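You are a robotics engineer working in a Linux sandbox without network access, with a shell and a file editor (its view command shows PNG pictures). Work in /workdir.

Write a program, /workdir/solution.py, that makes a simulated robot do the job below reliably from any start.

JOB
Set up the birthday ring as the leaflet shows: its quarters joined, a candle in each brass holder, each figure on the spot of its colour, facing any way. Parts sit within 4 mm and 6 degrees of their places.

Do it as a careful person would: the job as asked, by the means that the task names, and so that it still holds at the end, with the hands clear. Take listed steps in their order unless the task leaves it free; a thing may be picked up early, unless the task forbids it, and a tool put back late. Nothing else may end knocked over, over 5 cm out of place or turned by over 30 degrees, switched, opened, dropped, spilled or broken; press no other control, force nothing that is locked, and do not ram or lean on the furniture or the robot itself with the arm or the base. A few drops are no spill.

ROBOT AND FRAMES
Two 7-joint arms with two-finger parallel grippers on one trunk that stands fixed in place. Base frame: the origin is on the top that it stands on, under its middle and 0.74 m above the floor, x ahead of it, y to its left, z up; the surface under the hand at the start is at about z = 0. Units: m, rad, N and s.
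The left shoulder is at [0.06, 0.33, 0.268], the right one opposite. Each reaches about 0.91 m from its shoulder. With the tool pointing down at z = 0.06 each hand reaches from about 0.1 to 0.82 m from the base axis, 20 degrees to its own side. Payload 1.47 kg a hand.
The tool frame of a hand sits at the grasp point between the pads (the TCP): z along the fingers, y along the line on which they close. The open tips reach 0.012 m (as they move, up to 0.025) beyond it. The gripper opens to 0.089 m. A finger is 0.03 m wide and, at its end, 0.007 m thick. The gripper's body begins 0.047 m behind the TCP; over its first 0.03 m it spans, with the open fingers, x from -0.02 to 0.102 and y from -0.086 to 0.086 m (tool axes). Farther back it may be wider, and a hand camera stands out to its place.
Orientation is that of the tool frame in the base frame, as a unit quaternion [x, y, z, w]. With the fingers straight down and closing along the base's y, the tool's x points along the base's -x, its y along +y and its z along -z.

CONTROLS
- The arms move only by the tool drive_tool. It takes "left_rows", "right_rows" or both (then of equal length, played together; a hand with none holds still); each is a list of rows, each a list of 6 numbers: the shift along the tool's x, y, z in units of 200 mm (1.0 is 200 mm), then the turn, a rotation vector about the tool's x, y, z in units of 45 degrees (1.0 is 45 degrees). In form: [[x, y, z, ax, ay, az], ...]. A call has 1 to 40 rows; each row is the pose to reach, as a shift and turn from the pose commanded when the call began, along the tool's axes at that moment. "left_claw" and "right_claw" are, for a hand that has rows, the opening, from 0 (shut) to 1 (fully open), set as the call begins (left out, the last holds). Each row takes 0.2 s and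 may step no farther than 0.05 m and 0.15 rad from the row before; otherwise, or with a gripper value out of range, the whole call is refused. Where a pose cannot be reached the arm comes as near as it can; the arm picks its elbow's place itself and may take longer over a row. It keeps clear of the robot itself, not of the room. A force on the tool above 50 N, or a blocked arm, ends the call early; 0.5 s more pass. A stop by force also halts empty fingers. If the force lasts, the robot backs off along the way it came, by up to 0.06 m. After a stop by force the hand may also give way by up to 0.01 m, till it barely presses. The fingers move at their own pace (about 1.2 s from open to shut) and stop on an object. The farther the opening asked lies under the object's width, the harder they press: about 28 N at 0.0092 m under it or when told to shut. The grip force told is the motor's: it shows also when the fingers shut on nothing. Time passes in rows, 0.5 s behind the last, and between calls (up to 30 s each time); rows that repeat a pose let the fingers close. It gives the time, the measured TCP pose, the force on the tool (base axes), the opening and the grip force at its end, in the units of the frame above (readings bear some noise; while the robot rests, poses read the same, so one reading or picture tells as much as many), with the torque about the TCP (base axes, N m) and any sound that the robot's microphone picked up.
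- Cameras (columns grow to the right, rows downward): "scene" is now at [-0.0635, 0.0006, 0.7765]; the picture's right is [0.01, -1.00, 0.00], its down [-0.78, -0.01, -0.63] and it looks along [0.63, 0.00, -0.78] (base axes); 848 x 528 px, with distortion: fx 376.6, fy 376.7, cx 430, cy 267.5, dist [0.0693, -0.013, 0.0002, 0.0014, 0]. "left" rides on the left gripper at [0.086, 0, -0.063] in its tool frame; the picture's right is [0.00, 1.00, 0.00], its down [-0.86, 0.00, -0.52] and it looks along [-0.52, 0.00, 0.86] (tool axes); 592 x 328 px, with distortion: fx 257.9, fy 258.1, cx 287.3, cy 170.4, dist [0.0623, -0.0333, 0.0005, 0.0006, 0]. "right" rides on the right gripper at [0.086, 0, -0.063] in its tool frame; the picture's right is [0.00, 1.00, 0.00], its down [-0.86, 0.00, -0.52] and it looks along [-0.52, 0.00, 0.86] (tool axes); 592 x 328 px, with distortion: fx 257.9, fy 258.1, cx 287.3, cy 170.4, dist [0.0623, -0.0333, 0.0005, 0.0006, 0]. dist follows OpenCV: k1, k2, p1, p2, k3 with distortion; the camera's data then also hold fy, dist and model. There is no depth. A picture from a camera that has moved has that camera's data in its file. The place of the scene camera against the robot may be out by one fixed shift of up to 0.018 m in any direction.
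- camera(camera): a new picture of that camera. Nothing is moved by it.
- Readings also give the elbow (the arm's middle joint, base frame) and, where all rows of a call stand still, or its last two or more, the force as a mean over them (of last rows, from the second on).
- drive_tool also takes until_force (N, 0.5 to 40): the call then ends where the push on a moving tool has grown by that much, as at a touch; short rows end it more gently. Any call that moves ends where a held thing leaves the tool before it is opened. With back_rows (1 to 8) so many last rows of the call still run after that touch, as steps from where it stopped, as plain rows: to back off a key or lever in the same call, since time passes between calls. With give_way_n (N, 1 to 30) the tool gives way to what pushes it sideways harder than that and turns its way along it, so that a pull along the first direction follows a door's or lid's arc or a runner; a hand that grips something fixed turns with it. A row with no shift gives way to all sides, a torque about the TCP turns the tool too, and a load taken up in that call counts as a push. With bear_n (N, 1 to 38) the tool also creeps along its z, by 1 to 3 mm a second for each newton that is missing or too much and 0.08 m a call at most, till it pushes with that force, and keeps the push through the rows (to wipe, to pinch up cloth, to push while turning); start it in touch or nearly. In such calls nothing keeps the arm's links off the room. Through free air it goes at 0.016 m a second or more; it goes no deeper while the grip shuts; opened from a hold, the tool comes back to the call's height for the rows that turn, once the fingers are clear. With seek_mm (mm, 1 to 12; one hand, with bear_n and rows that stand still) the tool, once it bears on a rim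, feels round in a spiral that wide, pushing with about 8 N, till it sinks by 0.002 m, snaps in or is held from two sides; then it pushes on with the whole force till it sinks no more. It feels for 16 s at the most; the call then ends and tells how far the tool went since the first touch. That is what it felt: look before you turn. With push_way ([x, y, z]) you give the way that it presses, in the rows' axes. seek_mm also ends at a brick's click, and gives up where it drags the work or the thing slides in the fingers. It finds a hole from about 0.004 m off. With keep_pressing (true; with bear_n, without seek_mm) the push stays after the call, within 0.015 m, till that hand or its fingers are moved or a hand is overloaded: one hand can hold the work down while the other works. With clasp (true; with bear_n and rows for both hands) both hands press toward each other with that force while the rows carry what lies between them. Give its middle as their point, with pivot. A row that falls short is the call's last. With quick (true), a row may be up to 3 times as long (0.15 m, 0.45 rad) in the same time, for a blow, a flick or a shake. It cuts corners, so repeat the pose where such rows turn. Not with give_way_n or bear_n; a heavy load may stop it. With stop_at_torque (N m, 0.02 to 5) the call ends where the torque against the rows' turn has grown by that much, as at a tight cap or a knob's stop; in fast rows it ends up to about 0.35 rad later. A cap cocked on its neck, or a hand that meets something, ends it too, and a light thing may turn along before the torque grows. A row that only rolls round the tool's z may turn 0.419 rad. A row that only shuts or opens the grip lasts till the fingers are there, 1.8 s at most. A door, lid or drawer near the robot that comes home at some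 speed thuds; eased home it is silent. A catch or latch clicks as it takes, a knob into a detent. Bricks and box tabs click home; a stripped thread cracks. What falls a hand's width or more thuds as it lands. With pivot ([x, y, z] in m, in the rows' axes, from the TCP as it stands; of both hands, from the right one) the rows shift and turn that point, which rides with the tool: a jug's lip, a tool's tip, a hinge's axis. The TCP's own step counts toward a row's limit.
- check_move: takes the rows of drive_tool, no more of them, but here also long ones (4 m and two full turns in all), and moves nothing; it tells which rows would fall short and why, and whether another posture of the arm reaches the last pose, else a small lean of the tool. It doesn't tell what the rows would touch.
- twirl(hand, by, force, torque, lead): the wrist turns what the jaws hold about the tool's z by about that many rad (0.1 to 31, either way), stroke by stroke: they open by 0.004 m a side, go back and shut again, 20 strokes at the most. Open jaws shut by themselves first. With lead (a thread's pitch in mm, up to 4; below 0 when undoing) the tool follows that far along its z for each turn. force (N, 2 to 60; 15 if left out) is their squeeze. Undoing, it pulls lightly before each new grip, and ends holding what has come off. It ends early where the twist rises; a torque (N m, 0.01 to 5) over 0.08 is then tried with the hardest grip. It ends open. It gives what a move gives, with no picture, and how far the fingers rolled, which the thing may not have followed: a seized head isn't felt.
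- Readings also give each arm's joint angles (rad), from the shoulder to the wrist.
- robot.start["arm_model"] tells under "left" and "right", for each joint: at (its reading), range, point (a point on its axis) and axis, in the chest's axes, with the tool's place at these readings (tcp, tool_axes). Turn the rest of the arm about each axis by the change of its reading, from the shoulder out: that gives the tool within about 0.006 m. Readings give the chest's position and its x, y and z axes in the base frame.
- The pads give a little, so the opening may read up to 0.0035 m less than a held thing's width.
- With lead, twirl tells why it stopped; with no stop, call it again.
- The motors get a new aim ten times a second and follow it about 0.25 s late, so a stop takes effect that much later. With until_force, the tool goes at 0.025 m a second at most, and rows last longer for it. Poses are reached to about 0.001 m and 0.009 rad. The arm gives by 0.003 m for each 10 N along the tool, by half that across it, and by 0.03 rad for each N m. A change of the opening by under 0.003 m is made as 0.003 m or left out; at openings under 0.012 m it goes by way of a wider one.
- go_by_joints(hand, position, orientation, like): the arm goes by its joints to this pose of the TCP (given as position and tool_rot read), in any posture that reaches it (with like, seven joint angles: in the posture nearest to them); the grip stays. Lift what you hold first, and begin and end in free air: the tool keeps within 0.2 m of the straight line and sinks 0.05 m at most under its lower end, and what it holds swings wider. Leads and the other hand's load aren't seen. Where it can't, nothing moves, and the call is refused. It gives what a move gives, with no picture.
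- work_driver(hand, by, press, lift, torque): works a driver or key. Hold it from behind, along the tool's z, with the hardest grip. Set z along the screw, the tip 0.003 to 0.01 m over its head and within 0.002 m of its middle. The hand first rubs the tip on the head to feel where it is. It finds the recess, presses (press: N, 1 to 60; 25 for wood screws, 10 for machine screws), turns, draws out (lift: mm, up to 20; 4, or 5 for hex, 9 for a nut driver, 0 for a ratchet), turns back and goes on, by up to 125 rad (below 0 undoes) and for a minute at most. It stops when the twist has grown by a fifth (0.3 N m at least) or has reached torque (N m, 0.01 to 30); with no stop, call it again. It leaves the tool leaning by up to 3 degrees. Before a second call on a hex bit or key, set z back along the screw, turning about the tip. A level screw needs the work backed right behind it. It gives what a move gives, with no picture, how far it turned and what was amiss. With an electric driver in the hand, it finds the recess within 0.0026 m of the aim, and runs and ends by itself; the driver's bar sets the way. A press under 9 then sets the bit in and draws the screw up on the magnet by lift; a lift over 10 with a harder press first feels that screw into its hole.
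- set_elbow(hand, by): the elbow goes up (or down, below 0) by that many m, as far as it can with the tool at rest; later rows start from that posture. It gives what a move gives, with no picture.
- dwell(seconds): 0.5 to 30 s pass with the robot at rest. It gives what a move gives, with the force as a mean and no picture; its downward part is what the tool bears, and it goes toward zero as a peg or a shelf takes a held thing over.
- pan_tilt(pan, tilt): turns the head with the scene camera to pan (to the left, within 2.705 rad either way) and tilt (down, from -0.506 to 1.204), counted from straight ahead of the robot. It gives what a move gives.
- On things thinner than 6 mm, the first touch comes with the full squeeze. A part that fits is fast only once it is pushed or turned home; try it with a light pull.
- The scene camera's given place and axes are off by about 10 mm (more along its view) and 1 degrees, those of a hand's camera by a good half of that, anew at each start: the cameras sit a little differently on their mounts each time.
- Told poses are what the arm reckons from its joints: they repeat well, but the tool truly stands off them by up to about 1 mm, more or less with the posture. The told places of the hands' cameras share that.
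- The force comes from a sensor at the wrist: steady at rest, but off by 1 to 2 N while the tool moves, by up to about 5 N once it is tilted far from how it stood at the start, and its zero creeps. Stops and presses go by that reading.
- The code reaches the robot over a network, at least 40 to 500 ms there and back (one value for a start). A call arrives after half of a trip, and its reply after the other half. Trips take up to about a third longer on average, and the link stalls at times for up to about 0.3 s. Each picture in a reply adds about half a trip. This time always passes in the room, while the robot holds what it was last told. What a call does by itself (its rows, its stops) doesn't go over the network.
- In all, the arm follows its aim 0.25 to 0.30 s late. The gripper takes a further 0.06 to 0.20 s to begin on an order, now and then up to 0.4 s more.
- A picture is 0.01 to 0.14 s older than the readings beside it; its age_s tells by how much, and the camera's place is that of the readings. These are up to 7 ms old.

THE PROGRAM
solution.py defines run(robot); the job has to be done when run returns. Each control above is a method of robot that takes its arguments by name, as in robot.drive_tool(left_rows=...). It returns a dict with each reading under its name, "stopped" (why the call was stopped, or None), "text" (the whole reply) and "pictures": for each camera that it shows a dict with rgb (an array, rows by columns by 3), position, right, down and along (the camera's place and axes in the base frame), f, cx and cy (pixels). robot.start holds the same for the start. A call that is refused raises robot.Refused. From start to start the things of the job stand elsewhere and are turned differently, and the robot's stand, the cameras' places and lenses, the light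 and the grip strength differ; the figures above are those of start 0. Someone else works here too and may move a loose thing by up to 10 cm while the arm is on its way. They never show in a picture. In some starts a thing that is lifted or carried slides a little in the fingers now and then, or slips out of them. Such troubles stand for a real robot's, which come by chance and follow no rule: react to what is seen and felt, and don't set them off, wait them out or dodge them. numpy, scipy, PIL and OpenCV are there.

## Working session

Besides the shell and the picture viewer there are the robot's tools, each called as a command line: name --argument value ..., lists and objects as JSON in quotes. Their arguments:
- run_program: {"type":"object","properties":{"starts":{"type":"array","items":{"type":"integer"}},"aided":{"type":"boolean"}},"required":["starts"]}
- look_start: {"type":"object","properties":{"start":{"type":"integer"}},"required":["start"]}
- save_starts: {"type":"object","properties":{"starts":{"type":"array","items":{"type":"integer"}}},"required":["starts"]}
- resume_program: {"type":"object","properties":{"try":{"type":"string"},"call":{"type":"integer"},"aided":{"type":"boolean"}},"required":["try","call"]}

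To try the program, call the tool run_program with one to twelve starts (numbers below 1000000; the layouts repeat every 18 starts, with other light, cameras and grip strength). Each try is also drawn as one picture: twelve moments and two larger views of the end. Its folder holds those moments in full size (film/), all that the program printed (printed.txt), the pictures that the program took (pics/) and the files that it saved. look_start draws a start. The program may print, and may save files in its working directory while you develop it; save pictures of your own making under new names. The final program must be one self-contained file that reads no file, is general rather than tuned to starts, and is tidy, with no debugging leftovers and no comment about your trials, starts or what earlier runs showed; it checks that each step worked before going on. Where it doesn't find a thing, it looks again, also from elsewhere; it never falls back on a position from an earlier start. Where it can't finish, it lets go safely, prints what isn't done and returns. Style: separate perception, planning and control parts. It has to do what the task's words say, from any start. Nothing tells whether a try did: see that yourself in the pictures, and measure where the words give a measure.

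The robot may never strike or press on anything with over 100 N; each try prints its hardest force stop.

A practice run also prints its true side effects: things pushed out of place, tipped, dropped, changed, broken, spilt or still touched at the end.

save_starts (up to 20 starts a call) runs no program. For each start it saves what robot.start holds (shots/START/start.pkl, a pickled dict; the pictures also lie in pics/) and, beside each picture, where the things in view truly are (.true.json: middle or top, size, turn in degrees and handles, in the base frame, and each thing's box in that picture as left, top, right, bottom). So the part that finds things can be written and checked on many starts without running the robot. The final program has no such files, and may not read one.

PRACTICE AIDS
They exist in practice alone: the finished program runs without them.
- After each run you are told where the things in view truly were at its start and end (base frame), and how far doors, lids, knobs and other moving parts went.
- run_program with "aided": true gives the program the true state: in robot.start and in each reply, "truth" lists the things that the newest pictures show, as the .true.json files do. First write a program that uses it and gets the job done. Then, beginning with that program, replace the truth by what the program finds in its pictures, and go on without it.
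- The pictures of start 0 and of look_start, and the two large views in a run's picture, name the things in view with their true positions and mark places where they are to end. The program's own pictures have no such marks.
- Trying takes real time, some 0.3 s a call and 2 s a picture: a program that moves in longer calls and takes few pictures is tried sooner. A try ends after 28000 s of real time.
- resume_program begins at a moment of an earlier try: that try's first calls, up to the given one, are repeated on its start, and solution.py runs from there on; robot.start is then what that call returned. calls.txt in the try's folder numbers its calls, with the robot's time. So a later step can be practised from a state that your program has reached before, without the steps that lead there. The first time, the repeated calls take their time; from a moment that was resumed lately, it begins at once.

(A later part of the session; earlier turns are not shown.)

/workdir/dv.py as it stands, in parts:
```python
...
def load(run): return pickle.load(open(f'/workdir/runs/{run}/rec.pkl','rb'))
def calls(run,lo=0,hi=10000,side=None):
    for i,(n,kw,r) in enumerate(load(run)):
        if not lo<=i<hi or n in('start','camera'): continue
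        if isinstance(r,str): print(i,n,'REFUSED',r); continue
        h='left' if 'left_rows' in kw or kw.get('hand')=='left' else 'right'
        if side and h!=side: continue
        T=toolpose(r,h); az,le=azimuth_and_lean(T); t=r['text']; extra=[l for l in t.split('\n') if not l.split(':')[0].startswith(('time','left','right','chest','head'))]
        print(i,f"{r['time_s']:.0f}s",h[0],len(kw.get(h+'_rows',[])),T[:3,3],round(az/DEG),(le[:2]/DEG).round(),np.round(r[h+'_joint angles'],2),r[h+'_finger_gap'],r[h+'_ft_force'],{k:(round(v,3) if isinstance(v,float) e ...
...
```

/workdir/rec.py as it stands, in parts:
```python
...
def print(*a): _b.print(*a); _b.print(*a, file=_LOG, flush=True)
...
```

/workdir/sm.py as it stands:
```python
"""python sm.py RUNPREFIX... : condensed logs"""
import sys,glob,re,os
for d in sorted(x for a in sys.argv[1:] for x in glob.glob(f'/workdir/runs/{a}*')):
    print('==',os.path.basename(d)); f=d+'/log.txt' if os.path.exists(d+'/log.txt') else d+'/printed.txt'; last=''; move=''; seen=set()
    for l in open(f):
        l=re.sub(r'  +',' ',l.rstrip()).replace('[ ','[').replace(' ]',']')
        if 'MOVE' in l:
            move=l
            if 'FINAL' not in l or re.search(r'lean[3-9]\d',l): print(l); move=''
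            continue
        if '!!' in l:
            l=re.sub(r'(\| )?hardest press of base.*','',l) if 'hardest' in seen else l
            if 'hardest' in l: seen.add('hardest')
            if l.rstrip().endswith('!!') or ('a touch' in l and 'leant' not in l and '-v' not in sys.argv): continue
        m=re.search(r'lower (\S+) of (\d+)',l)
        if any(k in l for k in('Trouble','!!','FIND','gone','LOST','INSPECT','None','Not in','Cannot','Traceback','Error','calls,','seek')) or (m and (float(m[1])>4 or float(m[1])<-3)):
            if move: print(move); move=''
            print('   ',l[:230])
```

```bash
cd /workdir && grep -n "Trouble" -B16 -A14 runs/026_start111/log.txt | cut -c1-260
```

```text
86-[145]     refit holder (0.2 0.1 -0.0)(-0.1 -0.2 0.0) 0.73
87-[147]     refit holder (0.1 0.3 -0.1)(0.0 0.0 -0.0) 0.85
88-[151]     held (-0.9 0.7 0.1)(0.3 -1.2 0.0) 0.65
89-[154]     sweep l 1/2 4.4s [ 0.69  0.04  0.01  2.27 -0.    0.84 -0.09] (0.4 -0.1 -0.5)(-0.0 -0.1 0.1) 
90-[156]     held (0.0 -0.0 0.2)(-0.2 -0.4 -0.1) 0.75
91-[156]     refit red (-0.5 -0.1 -0.4)(-0.0 -0.0 0.2) 0.96
92-[158]     press give_way_n (0.4 0.2 -16.3) 0.2deg F(-0.3 0.2 5.7)
93-[158]     lower 1.4 of 14 gap 0.0191 off (0.5 -0.9)
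94-[161]     refit red (0.1 -0.7 0.6)(0.0 0.1 0.1) 0.95
95-[161]     refit holder (-1.1 0.2 -0.0)(0.1 -0.0 -0.0) 0.78
96-[161]     misfit (0.5 -0.0 0.1)
97-[161] MOVE holder l c0.3 (g0.0 p0.1 r0.1) w21 [0.71  0.414 0.042] az11 lean1 -> [ 0.592 -0.068  0.047] az-30 lean0 FINAL t=311
98-[163]     sweep l 1/2 4.3s [ 0.19  0.65 -0.34  1.49  0.23  1.03  0.  ] (0.4 -1.1 0.3)(-0.2 0.1 -0.0) 
99-[164]     refit holder (0.0 0.0 -0.0)(-0.5 0.7 0.0) 0.79
100-[166]     refit holder LOST
101-[166]     gone [('holder', array([0.711, 0.414, 0.015]))]
102:Trouble: the holder is not where it was.
103-[168]     sweep l 1/1 3.7s [ 0.07  0.74 -0.32  1.23  0.23  1.2   1.98] (0.2 -0.1 0.4)(0.0 -0.3 0.2) 
104-[171]     sweep l 1/1 2.9s [ 0.04  0.74 -0.27  1.23  0.19  1.2   0.6 ] (0.1 -0.2 0.5)(0.0 0.0 -0.2) 
105-[173]     sweep l 1/1 2.9s [ 0.04  0.74 -0.27  1.23  0.2   1.2  -0.8 ] (0.1 0.5 -0.2)(-0.1 -0.1 -0.1) 
106-[175]     sweep l 1/1 3.0s [ 0.03  0.74 -0.25  1.23  0.18  1.2  -2.19] (0.3 -0.0 0.1)(-0.1 -0.1 -0.2) 
107-[176]     refit tree (1.0 0.5 0.8)(-0.6 -0.2 -0.2) 0.91
108-[176] FIND 4 views 1s holder:0.81@[0.732 0.36  0.01 ]/75
109-[176] MOVE holder l c1.0 (g0.0 p0.8 r0.1) w21 [0.656 0.231 0.047] az-12 lean0 -> [ 0.592 -0.068  0.047] az-30 lean0 FINAL t=339
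110-[177]     sweep l 1/1 5.0s [ 0.18  0.53 -0.01  1.57  0.    1.05 -0.05] (0.4 -0.3 0.6)(0.1 0.2 0.1) 
111-[179]     refit holder (0.2 -0.1 -0.0)(-0.1 0.2 0.0) 0.86
112-[181]     refit holder (-0.1 0.3 -0.1)(-0.0 0.0 0.0) 0.82
113-[185]     held (-0.3 0.6 -0.0)(0.2 -0.2 0.1) 0.71
114-[187]     sweep l 1/1 2.4s [ 0.64  0.76  0.    1.19 -0.    1.19  0.13] (0.5 1.1 0.3)(0.1 -0.1 0.2) 
115-[189]     held (-0.5 0.1 0.2)(-0.2 -1.2 -0.0) 0.79
116-[189]     refit green (0.4 0.1 -0.7)(-0.0 -0.2 -0.2) 0.94
--
123-[195]     sweep l 1/1 3.4s [ 0.26  0.58  0.01  1.5   0.    1.07 -0.07] (-0.1 -1.1 -0.2)(-0.2 0.2 0.0) 
124-[196]     refit holder (0.3 -0.0 -0.0)(0.3 0.4 -0.0) 0.84
125-[198]     refit holder (-0.2 0.2 -0.1)(0.0 0.0 -0.0) 0.82
126-[202]     held (-0.2 0.7 -0.0)(0.1 0.1 -0.1) 0.77
127-[204]     sweep l 1/1 2.1s [ 0.86  0.45 -0.    1.69  0.    1.   -0.98] (-0.2 0.0 0.3)(0.2 -0.0 0.2) 
128-[206]     held (-0.5 0.0 0.3)(-0.4 -0.9 -0.0) 0.83
129-[206]     refit yellow (0.0 0.8 -0.6)(-0.1 0.1 0.1) 0.70
130-[208]     press give_way_n (-0.1 -0.7 -16.1) 0.2deg F(0.0 0.3 4.4)
131-[208]     lower 1.2 of 14 gap 0.0191 off (-0.9 -1.0)
132-[211]     refit yellow (0.4 -0.8 -0.2)(0.1 0.0 0.2) 0.61
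133-[211]     refit holder (-1.0 -0.0 -0.0)(0.1 0.2 0.0) 0.62
134-[211]     misfit (0.6 -0.0 0.0)
135-[211] MOVE holder l c5.5 (g0.0 p1.7 r0.0) w21 [0.731 0.373 0.031] az93 lean15 -> [0.626 0.092 0.032] az30 lean60 tilt0 t=416
136-[211]     !! draw back left [ 0.443 -0.107  0.143] az-105 lean0
137-[212]     !! draw back left [ 0.434 -0.095  0.174] az-105 lean0
138-[213]     !! draw back left [ 0.425 -0.084  0.204] az-105 lean1
139:Trouble: there is no free way for the left hand.
140-[215]     sweep l 1/1 2.5s [ 0.8   0.3   0.05  1.89 -0.02  0.95 -2.09] (-0.1 -0.5 -0.2)(0.1 0.1 -0.3) 
141-[218]     sweep l 1/1 2.9s [ 0.87  0.3  -0.03  1.89  0.02  0.95 -0.71] (0.5 -0.0 0.6)(-0.1 0.2 -0.2) 
142-[220]     sweep l 1/1 3.0s [ 0.87  0.3  -0.02  1.9   0.01  0.95  0.69] (0.0 0.6 0.3)(-0.1 0.1 -0.0) 
143-[222]     sweep l 1/1 2.9s [ 0.87  0.3  -0.03  1.89  0.01  0.95  2.09] (0.5 0.3 0.3)(-0.1 -0.1 -0.0) 
144-[223]     refit red (-0.3 0.2 -0.1)(-0.2 -0.2 0.2) 0.94
145-[223]     refit yellow (-0.1 -0.5 1.1)(-0.1 0.0 -0.0) 0.76
146-[223]     refit holder (0.3 -0.1 1.4)(1.1 0.3 0.0) 0.86
147-[223]     refit holder (0.1 0.2 0.8)(-0.4 0.2 -0.0) 0.61
148-[223] MOVE holder l c6.6 (g1.2 p0.6 r1.2) w21 [0.725 0.368 0.036] az-94 lean28 -> [ 0.517 -0.22   0.038] az180 lean50 tilt0 t=437
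149-[226]     sweep l 1/3 9.9s [ 0.02  0.69 -0.28  1.44  0.78  1.02 -2.26] (-0.3 -0.2 -0.4)(-0.2 -0.1 0.1) 
150-[228]     refit holder (0.3 -0.2 -0.1)(-1.4 0.0 -0.4) 0.84
151-[230]     refit holder (-0.4 0.0 -0.2)(-2.4 -0.2 0.2) 0.72
152-[234]     held (-0.4 0.8 -0.1)(-0.6 0.2 0.4) 0.70
153-[237]     sweep l 1/2 4.2s [ 1.11  0.72 -0.1   1.5  -1.11  0.75 -1.3 ] (0.2 0.6 0.1)(0.0 -0.2 0.0) 
--
189-[294]     held (-1.1 0.5 0.3)(0.0 -1.3 1.0) 0.57
190-[296]     sweep l 1/1 2.5s [ 0.56  0.67 -0.01  1.3   0.01  1.17  0.02] (0.0 -0.6 0.2)(-0.1 -0.1 -0.2) 
191-[298]     held (0.1 0.1 0.2)(-0.4 0.6 0.0) 0.69
192-[298]     refit green (-0.3 0.7 -0.8)(0.1 -0.3 0.2) 0.94
193-[300]     press give_way_n (-0.2 -0.3 -15.9) 0.3deg F(0.2 -0.4 4.7)
194-[300]     lower 1.1 of 14 gap 0.0121 off (0.7 -0.6)
195-[303]     refit green (-0.0 -0.4 0.2)(0.1 0.1 -0.0) 0.94
196-[303]     refit boat (-0.9 -0.1 0.1)(-0.4 -0.4 0.6) 0.81
197-[303]     misfit (0.1 0.1 0.1)
198-[303] MOVE tree l c2.7 (g0.0 p0.8 r0.0) w12 [0.61  0.412 0.054] az-35 lean30 -> [0.597 0.046 0.06 ] az45 lean30 FINAL t=604
199-[304]     sweep l 1/1 3.4s [ 0.01  0.81 -0.01  1.09 -0.28  1.67 -0.59] (-0.0 -1.6 -0.6)(0.1 0.1 -0.1) 
200-[305]     refit tree (-1.3 0.1 0.2)(0.3 -0.1 -0.6) 0.86
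201-[307]     refit tree (1.7 -0.9 0.6)(-0.1 -0.1 0.2) 0.78
202-[311]     held (0.9 0.7 -0.2)(0.2 0.7 0.6) 0.47
203-[313]     !! the left upper arm leant on something, up to 15 N
204-[313]     sweep l 1/1 2.9s [0.1  0.76 0.33 1.24 0.25 1.4  1.09] (0.5 -0.9 -0.3)(0.0 0.3 -0.1) 
205:Trouble: the left hand was stopped on its way.
206-[316]     sweep l 1/2 5.0s [ 1.07  0.75  0.01  1.25 -0.6   1.09 -1.52] (-0.0 0.1 0.0)(0.2 0.2 0.0) 
207-[318]     held (0.2 0.1 -0.0)(-0.3 0.3 -0.1) 0.42
208-[320]     lower 0.4 of 0 gap 0.0117 off (-1.5 0.2)
209-[323]     refit tree (2.5 -0.4 0.3)(0.2 0.1 0.4) 0.80
210-[324]     sweep l 1/1 2.3s [ 0.48  0.53  0.    1.55 -0.    1.06 -2.09] (-0.3 -0.3 0.1)(-0.1 -0.1 -0.0) 
211-[327]     sweep l 1/1 2.9s [ 0.49  0.53 -0.01  1.55  0.01  1.06 -0.7 ] (0.1 0.3 0.3)(-0.1 -0.1 0.3) 
212-[329]     sweep l 1/1 2.9s [ 0.5   0.53 -0.01  1.54  0.01  1.07  0.7 ] (-0.1 0.1 -0.2)(0.1 0.0 0.2) 
213-[331]     sweep l 1/1 2.9s [ 0.5   0.53 -0.01  1.54  0.01  1.07  2.09] (-0.1 -0.4 0.0)(0.0 0.0 -0.1) 
214-[332]     refit blue (0.3 0.2 -0.1)(0.2 -0.0 0.1) 0.94
215-[332]     refit green (0.4 0.3 0.8)(0.2 0.0 0.0) 0.90
216-[332]     refit boat (0.1 -0.5 1.4)(-0.0 -0.2 -0.3) 0.80
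217-[332]     refit holder (0.4 0.1 1.2)(0.0 0.9 0.0) 0.79
218-[332]     refit holder (0.3 -0.2 1.0)(-1.0 -0.4 0.0) 0.90
219-[332]     misfit (284.0 3.4 0.2)
220-[332] MOVE tree r c0.8 (g0.0 p0.0 r0.0) w12 [ 0.484 -0.22   0.065] az16 lean0 -> [0.593 0.042 0.062] az30 lean0 FINAL t=660
221-[334]     sweep l 1/2 5.8s [-0.18 -0.31 -0.01  2.1   0.    1.36 -0.18] (-0.3 0.3 -0.1)(-0.2 0.1 0.1) 
222-[335]     sweep r 1/1 139.5s [ 0.01 -0.02  0.24  2.26  0.01  0.9  -0.03] (0.8 -1.3 -0.4)(0.1 0.0 -0.2) !! joints off 0.25
223-[337]     refit tree (-0.8 -0.8 0.1)(0.0 -0.4 0.3) 0.83
224-[339]     refit tree (0.2 -0.0 0.4)(0.1 -0.1 -0.1) 0.79
225-[343]     held (0.5 0.6 -0.5)(-0.2 0.7 0.0) 0.56
226-[346]     sweep r 1/2 3.5s [ 0.61  0.69  0.01  1.26 -0.01  1.19  0.09] (0.0 0.5 -0.2)(0.0 0.0 0.1) 
227-[348]     held (0.3 0.3 -0.2)(0.6 0.1 0.2) 0.71
228-[348]     refit blue (0.3 0.2 0.4)(-0.0 0.2 -0.2) 0.93
229-[350]     press give_way_n (0.7 -0.0 -11.8) 0.3deg F(-0.5 0.6 5.2)
230-[351]     press give_way_n (0.1 0.1 0.0) 0.0deg F(-0.5 0.6 5.0)
231-[351]     lower 5.8 of 14 gap 0.0117 off (0.2 0.2)
232-[353]     held (6.6 0.5 1.0)(0.5 -0.5 -0.2) 0.36
233-[353]     refit blue (-1.4 -0.7 -0.0)(0.0 0.0 -0.6) 0.94
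234-[355]     held None
235:Trouble: the tree does not sit in the fingers as it should.
236-[359]     sweep r 3/3 3.6s [ 0.21  0.32 -0.    1.85 -0.02  0.98 -0.05] (0.1 0.1 -0.3)(0.2 0.1 0.0) 
237-[361]     held None
238-[361]     refit green (-6.8 -4.0 -1.0)(-0.0 -0.0 0.5) 0.94
239-[361]     refit yellow (-6.4 -4.3 0.3)(0.1 0.1 -1.3) 0.70
240-[364]     lower 12.1 of 0 gap 0.0117 off (0.4 0.1)
241-[367]     refit tree (-7.8 -2.0 0.1)(-0.2 -0.2 0.3) 0.81
242-[369]     sweep r 1/2 4.9s [ 0.63  0.67 -0.03  1.32  0.02  1.16  2.09] (0.3 0.3 -0.4)(-0.2 0.2 0.0) 
243-[372]     sweep r 1/1 2.9s [ 0.61  0.67  0.01  1.33 -0.01  1.15  0.7 ] (0.1 0.0 -0.1)(-0.1 -0.1 0.0) 
244-[374]     sweep r 1/1 2.9s [ 0.62  0.66 -0.    1.33  0.    1.15 -0.7 ] (0.3 -0.5 -0.5)(0.0 0.0 -0.1) 
245-[376]     sweep r 1/1 3.0s [ 0.62  0.67 -0.    1.33  0.    1.15 -2.1 ] (0.3 0.2 -0.4)(0.1 0.1 0.1) 
246-[377]     refit blue (-6.7 -2.7 -0.2)(0.5 -0.3 -0.4) 0.94
247-[377]     refit red (-7.8 -2.4 0.2)(-0.3 0.2 1.2) 0.93
248-[377]     refit green (0.2 -0.5 0.1)(-0.1 0.3 0.0) 0.91
249-[377]     refit boat (-0.1 0.7 0.2)(0.3 -0.3 0.4) 0.81
```

```bash
cd /workdir && python sm.py 026 | cut -c1-200 | sed -n '150,260p' | grep -v "joints off" | grep -v "^\[.*c0\.[0-9] "; sed -n 249,275p runs/026_start111/log.txt | cut -c1-200; grep -h " ring " runs/026_*/log.txt | cut -c1-520; cat > t45.py <<'E'
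import cv2,glob,sys,numpy as np
run=sys.argv[1]
ds=sorted(glob.glob(f'runs/{run}_start*'),key=lambda d:int(d.split('start')[1]))
print(cv2.imread(ds[0]+'/film.png').shape, cv2.imread(sorted(glob.glob(ds[0]+'/film/*'))[-1]).shape)
E
python t45.py 026
```

```text
[235] MOVE holder l c3.1 (g0.6 p0.6 r0.1) w21 [0.606 0.418 0.044] az-71 lean30 -> [0.498 0.117 0.05] az-60 lean30 FINAL t=441
[397] MOVE four l c2.1 (g0.0 p0.4 r0.0) w12 [0.408 0.414 0.054] az-49 lean29 -> [0.406 -0.053 0.061] az-60 lean30 FINAL t=776
    [488] INSPECT
    504 calls, 150 pictures, 2019s real, cpu 67s
== 026_start120
    [65] FIND 17 views 109s lighthouse:0.71
    [143] !! draw off at 20.2 False (0.0 0.0 0.0) (0.3 -0.9 0.2)
    [143] lower 20.2 of 20 gap 0.0512 off (0.7 0.8)
    [460] INSPECT
    477 calls, 142 pictures, 1774s real, cpu 64s
== 026_start122
    [62] FIND 17 views 117s lighthouse:0.71
    [106] refit green LOST
    [106] gone [('green', array([0.651, -0.28 , 0.019]))]
    Trouble: the green is not where it was.
    [116] FIND 4 views 1s green:0.95@[0.565 -0.297 0.019]/0
    [152] !! draw off at 18.2 False (0.0 0.0 0.0) (-0.1 0.1 -1.4)
    [152] lower 18.2 of 20 gap 0.0512 off (0.2 -1.1)
    [157] !! stopped in row 2 (right hand): it sank and bears again, or is held from two sides; the commanded pose is now the measured one
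    [157] press seek_mm (-0.2 -0.5 -17.7) 0.3deg F(-0.4 -0.5 0.0)
    [455] lower 13.4 of 14 gap 0.012 off (2.9 -0.6)
    [460] !! stopped in row 2 (left hand): it sank and bears again, or is held from two sides; the commanded pose is now the measured one
    [460] press seek_mm (-7.5 -0.3 -10.0) 1.3deg F(-0.4 0.3 -1.1)
    [463] refit candle LOST
    [463] gone [('candle', array([0.382, -0.026, 0.066]))]
    Trouble: the candle is not where it was.
    [472] FIND 4 views 0s candle:0.77@[0.387 -0.031 0.067]/1
    [472] INSPECT
    489 calls, 149 pictures, 1928s real, cpu 66s
== 026_start123
    [61] FIND 17 views 115s
    [93] FIND 14 views 9s leaflet:1.00@[0.229 0.012 0.135]/0
    [121] !! stopped in row 2 (right hand): the held thing left the tool; the commanded pose is now the measured one
    Trouble: the red slipped out of the fingers.
    [130] FIND 4 views 1s red:0.95@[0.563 -0.223 0.019]/1
[407] MOVE fish l c4.1 (g2.9 p0.0 r0.0) w40 [0.444 0.401 0.057] az-86 lean21 -> [0.454 -0.126 0.062] az-105 lean20 FINAL t=728
    [417] held None
    [424] lower -3.4 of 14 gap 0.0396 off (0.0 -0.2)
    [506] INSPECT
    523 calls, 162 pictures, 1873s real, cpu 73s
== 026_start125
    [62] FIND 17 views 156s
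    [128] refit yellow LOST
    [128] gone [('yellow', array([0.443, -0.272, 0.019]))]
    Trouble: the yellow is not where it was.
    [138] FIND 4 views 1s yellow:0.81@[0.506 -0.279 0.019]/1
    [458] INSPECT
    475 calls, 142 pictures, 1809s real, cpu 67s
[377]     refit boat (-0.1 0.7 0.2)(0.3 -0.3 0.4) 0.81
[377]     refit holder (0.3 -0.1 0.9)(-1.1 0.4 0.0) 0.74
[377]     refit holder (0.4 -0.0 1.2)(-1.1 -0.0 0.0) 0.89
[377]     misfit (260.0 3.1 0.2)
[377] MOVE tree r c0.0 (g0.0 p0.0 r0.0) w12 [ 0.593 -0.222  0.065] az15 lean0 -> [0.584 0.038 0.062] az29 lean0 FINAL t=742
[379]     sweep r 1/2 6.5s [ 0.22  0.31 -0.02  1.84  0.    0.99 -0.07] (0.1 0.5 -0.4)(-0.2 0.3 -0.0) 
[381]     refit tree (0.5 0.1 0.1)(-0.0 -0.0 -0.1) 0.83
[383]     refit tree (0.3 0.1 0.3)(0.1 -0.0 0.3) 0.81
[387]     held (0.4 0.6 0.1)(-0.3 -0.3 -0.0) 0.56
[389]     sweep r 1/1 2.4s [ 0.61  0.65 -0.    1.33  0.    1.16  0.1 ] (0.7 -1.3 0.4)(0.1 -0.1 -0.0) 
[391]     held (0.1 0.4 -0.6)(0.8 0.1 0.0) 0.72
[391]     refit blue (0.2 -0.0 0.5)(-0.5 0.3 -0.1) 0.94
[393]     press give_way_n (0.7 -0.8 -14.2) 0.3deg F(0.2 0.8 3.7)
[393]     lower 1.9 of 14 gap 0.0117 off (0.7 -0.2)
[396]     refit blue (-0.2 -0.2 -0.5)(-0.1 -0.0 0.0) 0.93
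[396]     refit tree (-1.0 -0.6 0.0)(0.2 0.0 -0.6) 0.69
[396]     misfit (0.6 0.0 0.1)
[396] MOVE lighthouse l c1.0 (g0.0 p0.0 r0.0) w12 [0.581 0.291 0.062] az-89 lean0 -> [0.49  0.095 0.062] az-31 lean0 FINAL t=785
[398]     sweep r 1/2 3.8s [-0.19 -0.1  -0.01  1.95  0.    1.29 -0.2 ] (-0.1 -0.8 0.7)(0.0 -0.2 -0.3) 
[399]     sweep l 1/1 125.9s [ 0.06  0.25  0.02  1.94 -0.01  0.96 -1.47] (0.4 -0.2 -0.3)(0.2 0.1 -0.1) 
[401]     refit lighthouse (-0.2 0.4 0.0)(-0.2 -0.1 0.1) 0.79
[403]     refit lighthouse (-0.1 0.0 -0.1)(0.1 -0.1 -0.3) 0.70
[407]     held (0.0 0.6 -0.2)(-0.3 0.2 0.6) 0.52
[409]     sweep l 1/1 2.6s [ 0.48  0.14  0.02  2.08 -0.01  0.92 -0.04] (-0.4 -0.2 0.8)(0.1 0.1 -0.3) 
[411]     held (-0.2 0.3 0.1)(0.6 -0.5 -0.1) 0.71
[411]     refit blue (-0.3 0.2 0.4)(-0.1 -0.3 0.2) 0.96
[413]     press give_way_n (-0.8 -0.1 -16.8) 0.1deg F(-0.5 -0.3 5.5)
[472]     ring blue(1.7 -0.6 0.4) red(0.8 -0.4 0.5) gree(1.7 0.0 0.4) yell(0.8 0.3 0.5) star(0.3 1.5 0.6) boat(0.7 1.4 0.1) tree(0.1 1.3 0.3) ligh(0.8 1.7 0.4) hous(0.2 0.6 0.4) four(0.6 0.9 1.2) hear(0.7 1.8 0.7) fish(0.3 0.9 0.2) hold(0.0 0.0 0.0) hold(0.0 0.0 0.0) hold(0.0 0.0 0.0) hold(0.0 0.0 0.0) cand(1.3 0.5 0.2) cand(1.0 1.6 0.2) cand(0.3 0.0 0.1) cand(0.5 0.8 0.0)
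The birthday ring is set up.
[546]     ring blue(0.6 -0.3 0.3) red(1.0 -0.1 0.3) gree(0.6 -0.5 0.3) yell(1.0 -0.1 0.3) star(0.3 1.7 0.6) boat(0.2 1.9 0.4) tree(0.5 1.3 0.3) ligh(0.4 1.6 0.5) hous(0.5 1.0 0.5) four(1.2 0.9 1.5) hear(0.4 1.5 0.4) fish(0.4 1.4 0.2) hold(0.0 0.0 0.0) hold(0.0 0.0 0.0) hold(0.0 0.0 0.0) hold(0.0 0.0 0.0) cand(1.4 1.0 0.4) cand(0.9 1.4 0.3) cand(0.9 0.7 0.4) cand(0.8 0.7 0.2)
The birthday ring is set up.
[467]     ring blue(0.4 0.4 0.5) red(0.4 -0.0 0.2) gree(0.5 0.4 0.3) yell(0.5 0.1 0.2) star(0.2 1.6 0.1) boat(0.3 1.1 0.3) tree(0.3 0.9 0.3) ligh(2.0 1.4 1.1) hous(0.9 1.1 0.9) four(0.7 0.8 1.1) hear(0.3 1.1 0.5) fish(0.4 0.7 0.8) hold(0.0 0.0 0.0) hold(0.0 0.0 0.0) hold(0.0 0.0 0.0) hold(0.0 0.0 0.0) cand(1.3 0.0 0.5) cand(1.0 -0.0 0.6) cand(0.7 0.6 0.1) cand(1.4 0.4 0.7)
The birthday ring is set up.
[576]     ring blue(1.2 -0.4 0.3) red(0.9 0.3 0.3) gree(1.2 0.2 0.4) yell(0.8 0.7 0.3) star(0.8 1.7 0.7) boat(0.3 1.6 0.3) tree(0.2 1.7 0.3) ligh(0.4 1.4 0.2) hous(0.3 1.1 0.2) four(1.3 0.7 1.6) hear(0.6 1.3 0.2) fish(0.4 1.2 0.6) hold(0.0 0.0 0.0) hold(0.0 0.0 0.0) hold(0.0 0.0 0.0) hold(0.0 0.0 0.0) cand(0.7 0.9 0.2) cand(1.0 0.6 0.2) cand(0.7 0.8 0.3) cand(1.3 0.7 0.6)
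The birthday ring is set up.
[532]     ring blue(0.9 0.0 0.3) red(0.5 0.3 0.1) gree(0.9 0.1 0.2) yell(0.4 0.4 0.1) star(1.0 2.2 0.6) boat(0.3 1.8 0.3) tree(0.2 1.6 0.1) ligh(0.5 1.6 0.2) hous(0.4 1.0 0.5) four(1.2 1.1 1.5) hear(0.6 1.4 0.2) fish(0.4 1.8 0.5) hold(0.0 0.0 0.0) hold(0.0 0.0 0.0) hold(0.0 0.0 0.0) hold(0.0 0.0 0.0) cand(1.1 1.3 0.3) cand(0.4 1.0 0.6) cand(0.4 0.6 0.1) cand(0.8 1.3 0.1)
The birthday ring is set up.
[499]     ring blue(2.1 -0.4 0.8) red(2.1 -0.1 0.4) gree(1.3 0.1 0.3) yell(0.6 -0.1 0.2) star(0.6 1.7 0.1) boat(0.5 1.6 0.1) tree(0.4 1.7 0.1) ligh(0.1 1.8 0.2) hous(0.7 1.5 0.6) four(1.3 1.1 1.3) hear(0.4 1.4 0.5) fish(0.5 0.8 0.1) hold(0.0 0.0 0.0) hold(0.0 0.0 0.0) hold(0.0 0.0 0.0) hold(0.0 0.0 0.0) cand(1.4 0.7 0.4) cand(0.9 1.0 0.1) cand(0.7 1.0 0.3) cand(1.1 1.0 0.2)
The birthday ring is set up.
[497]     ring blue(0.8 0.2 0.5) red(0.4 0.3 0.1) gree(0.8 0.2 0.4) yell(0.7 0.2 0.2) star(0.8 1.7 0.5) boat(0.4 2.1 0.4) tree(0.6 1.9 0.2) ligh(0.5 1.7 0.4) hous(0.7 1.2 0.1) four(0.4 1.1 1.4) hear(0.8 1.7 0.3) fish(0.4 1.1 0.3) hold(0.0 0.0 0.0) hold(0.0 0.0 0.0) hold(0.0 0.0 0.0) hold(0.0 0.0 0.0) cand(0.3 1.1 0.2) cand(1.0 1.5 0.3) cand(1.3 1.3 0.4) cand(0.5 1.0 0.2)
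The birthday ring is set up.
[501]     ring blue(1.4 -0.5 0.5) red(0.5 0.1 0.4) gree(1.4 -0.7 0.2) yell(1.2 0.2 0.4) star(0.4 1.7 0.4) boat(0.2 1.9 0.4) tree(0.2 2.2 0.3) ligh(0.5 1.7 0.4) hous(0.5 1.1 0.6) four(0.5 0.9 1.0) hear(0.6 1.4 0.3) fish(0.4 1.3 0.1) hold(0.0 0.0 0.0) hold(0.0 0.0 0.0) hold(0.0 0.0 0.0) hold(0.0 0.0 0.0) cand(1.0 0.7 0.5) cand(1.2 1.2 0.5) cand(0.2 1.6 0.4) cand(1.0 0.7 0.8)
The birthday ring is set up.
[474]     ring blue(0.6 0.1 1.0) red(0.6 0.3 0.1) gree(0.6 0.0 0.2) yell(0.6 0.5 0.2) star(0.4 1.7 0.4) boat(0.6 1.6 0.3) tree(0.4 1.3 0.2) ligh(0.2 1.5 0.4) hous(0.4 0.7 0.7) four(0.7 0.6 1.0) hear(0.3 1.1 0.3) fish(0.4 0.7 0.3) hold(0.0 0.0 0.0) hold(0.0 0.0 0.0) hold(0.0 0.0 0.0) hold(0.0 0.0 0.0) cand(0.9 0.4 0.1) cand(1.2 0.6 0.3) cand(0.5 0.6 0.2) cand(1.2 0.4 0.6)
The birthday ring is set up.
[486]     ring blue(0.6 -0.2 0.4) red(0.5 0.2 0.2) gree(0.6 0.4 0.4) yell(0.5 0.4 0.1) star(0.3 1.7 0.0) boat(0.4 1.6 0.4) tree(0.8 1.7 0.3) ligh(0.8 1.9 0.4) hous(0.7 1.0 0.3) four(0.7 1.0 1.1) hear(0.9 1.3 0.6) fish(0.8 0.7 0.6) hold(0.0 0.0 0.0) hold(0.0 0.0 0.0) hold(0.0 0.0 0.0) hold(0.0 0.0 0.0) cand(0.8 1.2 0.3) cand(1.1 0.7 0.2) cand(1.0 0.7 0.5) cand(1.1 0.5 0.6)
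The birthday ring is set up.
[520]     ring blue(0.8 -0.4 0.5) red(0.5 0.2 0.2) gree(0.8 0.3 0.5) yell(0.7 0.2 0.2) star(0.1 1.7 0.2) boat(0.4 1.8 0.2) tree(0.2 1.7 0.5) ligh(0.4 1.7 0.3) hous(0.1 1.0 0.4) four(0.2 1.0 1.1) hear(0.8 1.2 0.4) fish(0.3 0.8 0.0) hold(0.0 0.0 0.0) hold(0.0 0.0 0.0) hold(0.0 0.0 0.0) hold(0.0 0.0 0.0) cand(0.7 0.9 0.2) cand(0.3 0.7 0.3) cand(0.5 0.9 0.2) cand(0.3 0.9 0.2)
The birthday ring is set up.
[472]     ring blue(0.9 -0.3 0.1) red(1.4 -0.1 0.7) gree(0.9 0.2 0.6) yell(1.4 0.3 0.4) star(0.9 1.7 0.4) boat(0.2 1.6 0.6) tree(0.3 1.5 0.4) ligh(0.2 1.7 0.1) hous(0.4 0.9 0.2) four(0.7 1.0 1.3) hear(0.6 1.7 0.3) fish(0.4 0.8 0.3) hold(0.0 0.0 0.0) hold(0.0 0.0 0.0) hold(0.0 0.0 0.0) hold(0.0 0.0 0.0) cand(1.3 0.9 0.3) cand(0.4 0.9 0.1) cand(0.3 0.8 0.0) cand(1.0 0.7 0.2)
The birthday ring is set up.
(1000, 1280, 3) (400, 640, 3)
```

View /workdir/runs/026_start111/film.png

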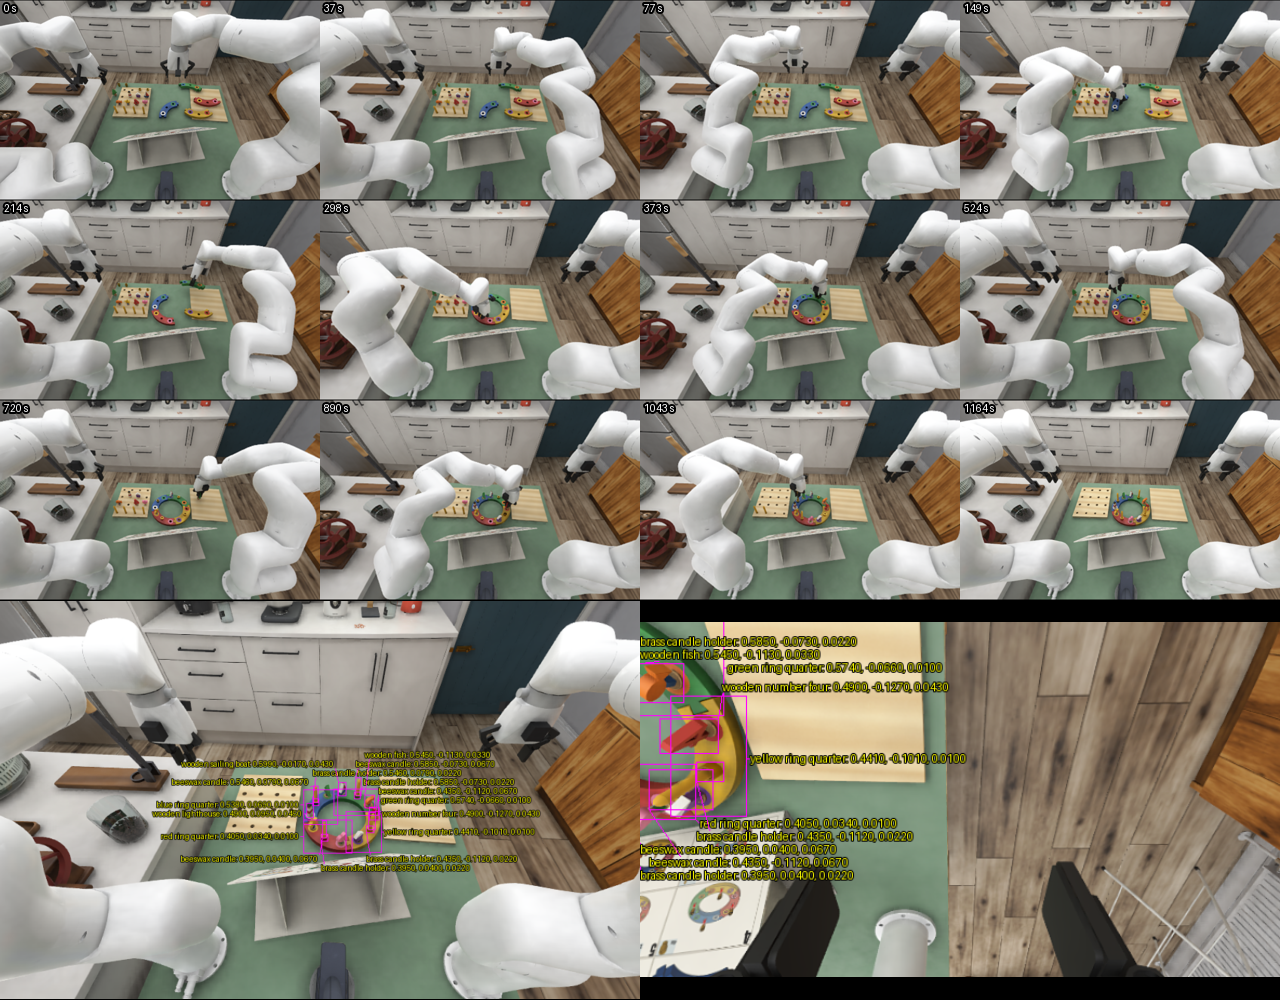

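```bash
cd /workdir && cat > endpics.py <<'E'
import cv2,glob,sys,numpy as np,json
run=sys.argv[1]; lo,hi=int(sys.argv[2]),int(sys.argv[3]); out=sys.argv[4]
ds=sorted(glob.glob(f'runs/{run}_start*'),key=lambda d:int(d.split('start')[1]))[lo:hi]
rows=[]
for d in ds:
    fs=sorted(glob.glob(d+'/pics/*right.png'),key=lambda f:int(f.split('/')[-1].split('_')[0]))[-5:]
    ims=[cv2.imread(f) for f in (fs[0],fs[2],fs[4])]
    im=np.hstack(ims); cv2.putText(im,d.split('start')[1],(6,24),0,0.9,(0,0,0),4); cv2.putText(im,d.split('start')[1],(6,24),0,0.9,(255,255,255),2); rows.append(im)
cv2.imwrite(out,np.vstack(rows))
E
python endpics.py 026 0 4 v/e1.png; python endpics.py 026 4 8 v/e2.png; python endpics.py 026 8 12 v/e3.png; python - <<'E'
from dv import *
calls('026_start111',303,318)
L=load('026_start111')
print(L[313][2]['text'])
E
```

```text
304 608s l 0 [0.6255 0.4014 0.1464] -36 [17. 25.] [ 0.01  0.81 -0.01  1.09 -0.28  1.67 -0.59] 0.0218 [0.1, 0.4, -0.4] {'hand': 'left', 'position': [0.6255310488364711, 0.40298500301673645, 0.14702217672748213], 'like': [0.005945945211812048, 0.8101307883724127, -0.009951269774602655, 1.0923570220962113, -0.2828721692011036, 1.6743638396014475, -0.5882892203682734], 'orientation': [0.9203474329660772, -0.2943717661568613, -0.24624748244026962, -0.07528640856270902]} 
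306 612s l 2 [0.6084 0.4125 0.0782] -36 [17. 24.] [-0.02  0.8  -0.01  1.31 -0.3   1.47 -0.55] 0.0218 [0.0, 0.4, -0.5] {'until_force': 4.0} 
308 615s l 1 [0.6103 0.4137 0.0585] -36 [18. 24.] [-0.01  0.83 -0.01  1.32 -0.3   1.42 -0.54] 0.0218 [0.1, 0.3, -0.3] {'until_force': 4.0} 
309 616s l 2 [0.6105 0.4137 0.0554] -36 [18. 24.] [-0.01  0.83 -0.01  1.32 -0.3   1.42 -0.54] 0.0218 [0.0, 0.3, -0.4] {'until_force': 4.0} 
310 618s l 1 [0.6105 0.4136 0.0547] -36 [18. 24.] [-0.01  0.84 -0.01  1.32 -0.3   1.42 -0.53] 0.0117 [0.1, 0.4, -0.4] {'left_claw': 0.0} 
312 622s l 3 [0.625  0.4015 0.1483] -36 [18. 24.] [ 0.01  0.79 -0.01  1.12 -0.29  1.66 -0.58] 0.0117 [0.0, 0.3, -0.6] {'until_force': 15} 
313 625s l 0 [0.5969 0.0465 0.1552] 45 [-21.  21.] [0.1  0.76 0.33 1.24 0.25 1.4  1.09] 0.0117 [0.0, -0.2, -0.7] {'hand': 'left', 'position': [0.596445772907727, 0.04739476198362058, 0.15547051361383352], 'like': [0.09438697945144779, 0.7518558499811796, 0.3385174622147578, 1.2486155569472348, 0.2510667153475435, 1.3954389824405866, 1.087254946475787], 'orientation': [0.8919982897872902, 0.3706099741085886, -0.23901022139844696, 0.09930464326931554]} the left upper arm leant on something, up to 15 N
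314 627s l 1 [0.5964 0.0471 0.1854] 45 [-21.  21.] [0.1  0.74 0.34 1.19 0.26 1.47 1.11] 0.0117 [-0.1, -0.5, -0.6] {'until_force': 10} 
315 630s l 0 [ 0.5558 -0.0674  0.1379] -56 [6. 2.] [ 0.59  0.74  0.17  1.23 -0.18  1.27 -0.2 ] 0.0117 [0.3, -0.1, -0.1] {'hand': 'left', 'position': [0.5553271699222213, -0.06745995475924224, 0.13773510354628093], 'like': [0.5934795503319333, 0.7415127336440883, 0.15786502369722089, 1.2248212713718734, -0.16311718903596245, 1.2752798638438791, -0.2106949871225321], 'orientation': [0.880980778765692, -0.4703956860936206, -0.03790097331800501, -0.03412157926378419]} 
316 632s l 0 [ 0.475  -0.2209  0.1586] -164 [  8. -29.] [ 1.07  0.75  0.01  1.25 -0.6   1.09 -1.52] 0.0117 [0.8, 0.2, 0.6] {'hand': 'left', 'position': [0.47500465911883966, -0.22096279212367492, 0.15855864730935362], 'like': [1.0879591006638667, 0.7480254672881768, -0.019269952605558267, 1.257642542743747, -0.5832343780719249, 1.0825597276877583, -1.528389974245064], 'orientation': [-0.13106237309429444, 0.9553431171432006, 0.03539616425750073, 0.26246770171177375]} 
317 637s l 3 [ 0.4748 -0.2211  0.0778] -164 [  9. -29.] [ 1.07  0.86 -0.    1.3  -0.64  0.96 -1.43] 0.0117 [0.7, 0.2, 0.4] {'until_force': 4.0} 
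time_s: 625.4
left_position: [0.5969, 0.0465, 0.1552]
left_tool_rot: [0.892, 0.37, -0.241, 0.098]
left_ft_force: [0.0, -0.2, -0.7]
left_moment: [0.0, 0.05, -0.04]
left_finger_gap: 0.0117
left_grip_force: 27.6
left_joint angles: [0.099, 0.759, 0.332, 1.237, 0.253, 1.403, 1.086]
left_elbow: [0.295, 0.2891, 0.446]
right_position: [0.4997, -0.4185, 0.2995]
right_tool_rot: [1.0, 0.001, 0.0, -0.001]
right_ft_force: [-0.3, 0.2, 0.1]
right_moment: [-0.04, -0.03, 0.0]
right_finger_gap: 0.0308
right_grip_force: 0.0
right_joint angles: [-0.216, -0.103, 0.016, 1.95, 0.003, 1.297, -0.202]
right_elbow: [0.082, -0.3341, 0.5649]
the left upper arm leant on something, up to 15 N
chest position: [0.0, -0.0001, 0.268]
chest axes: [[1.0, 0.0, 0.0], [0.0, 1.0, 0.0], [0.0, 0.0, 1.0]]
head pan, tilt: [0.049, 0.885]
```

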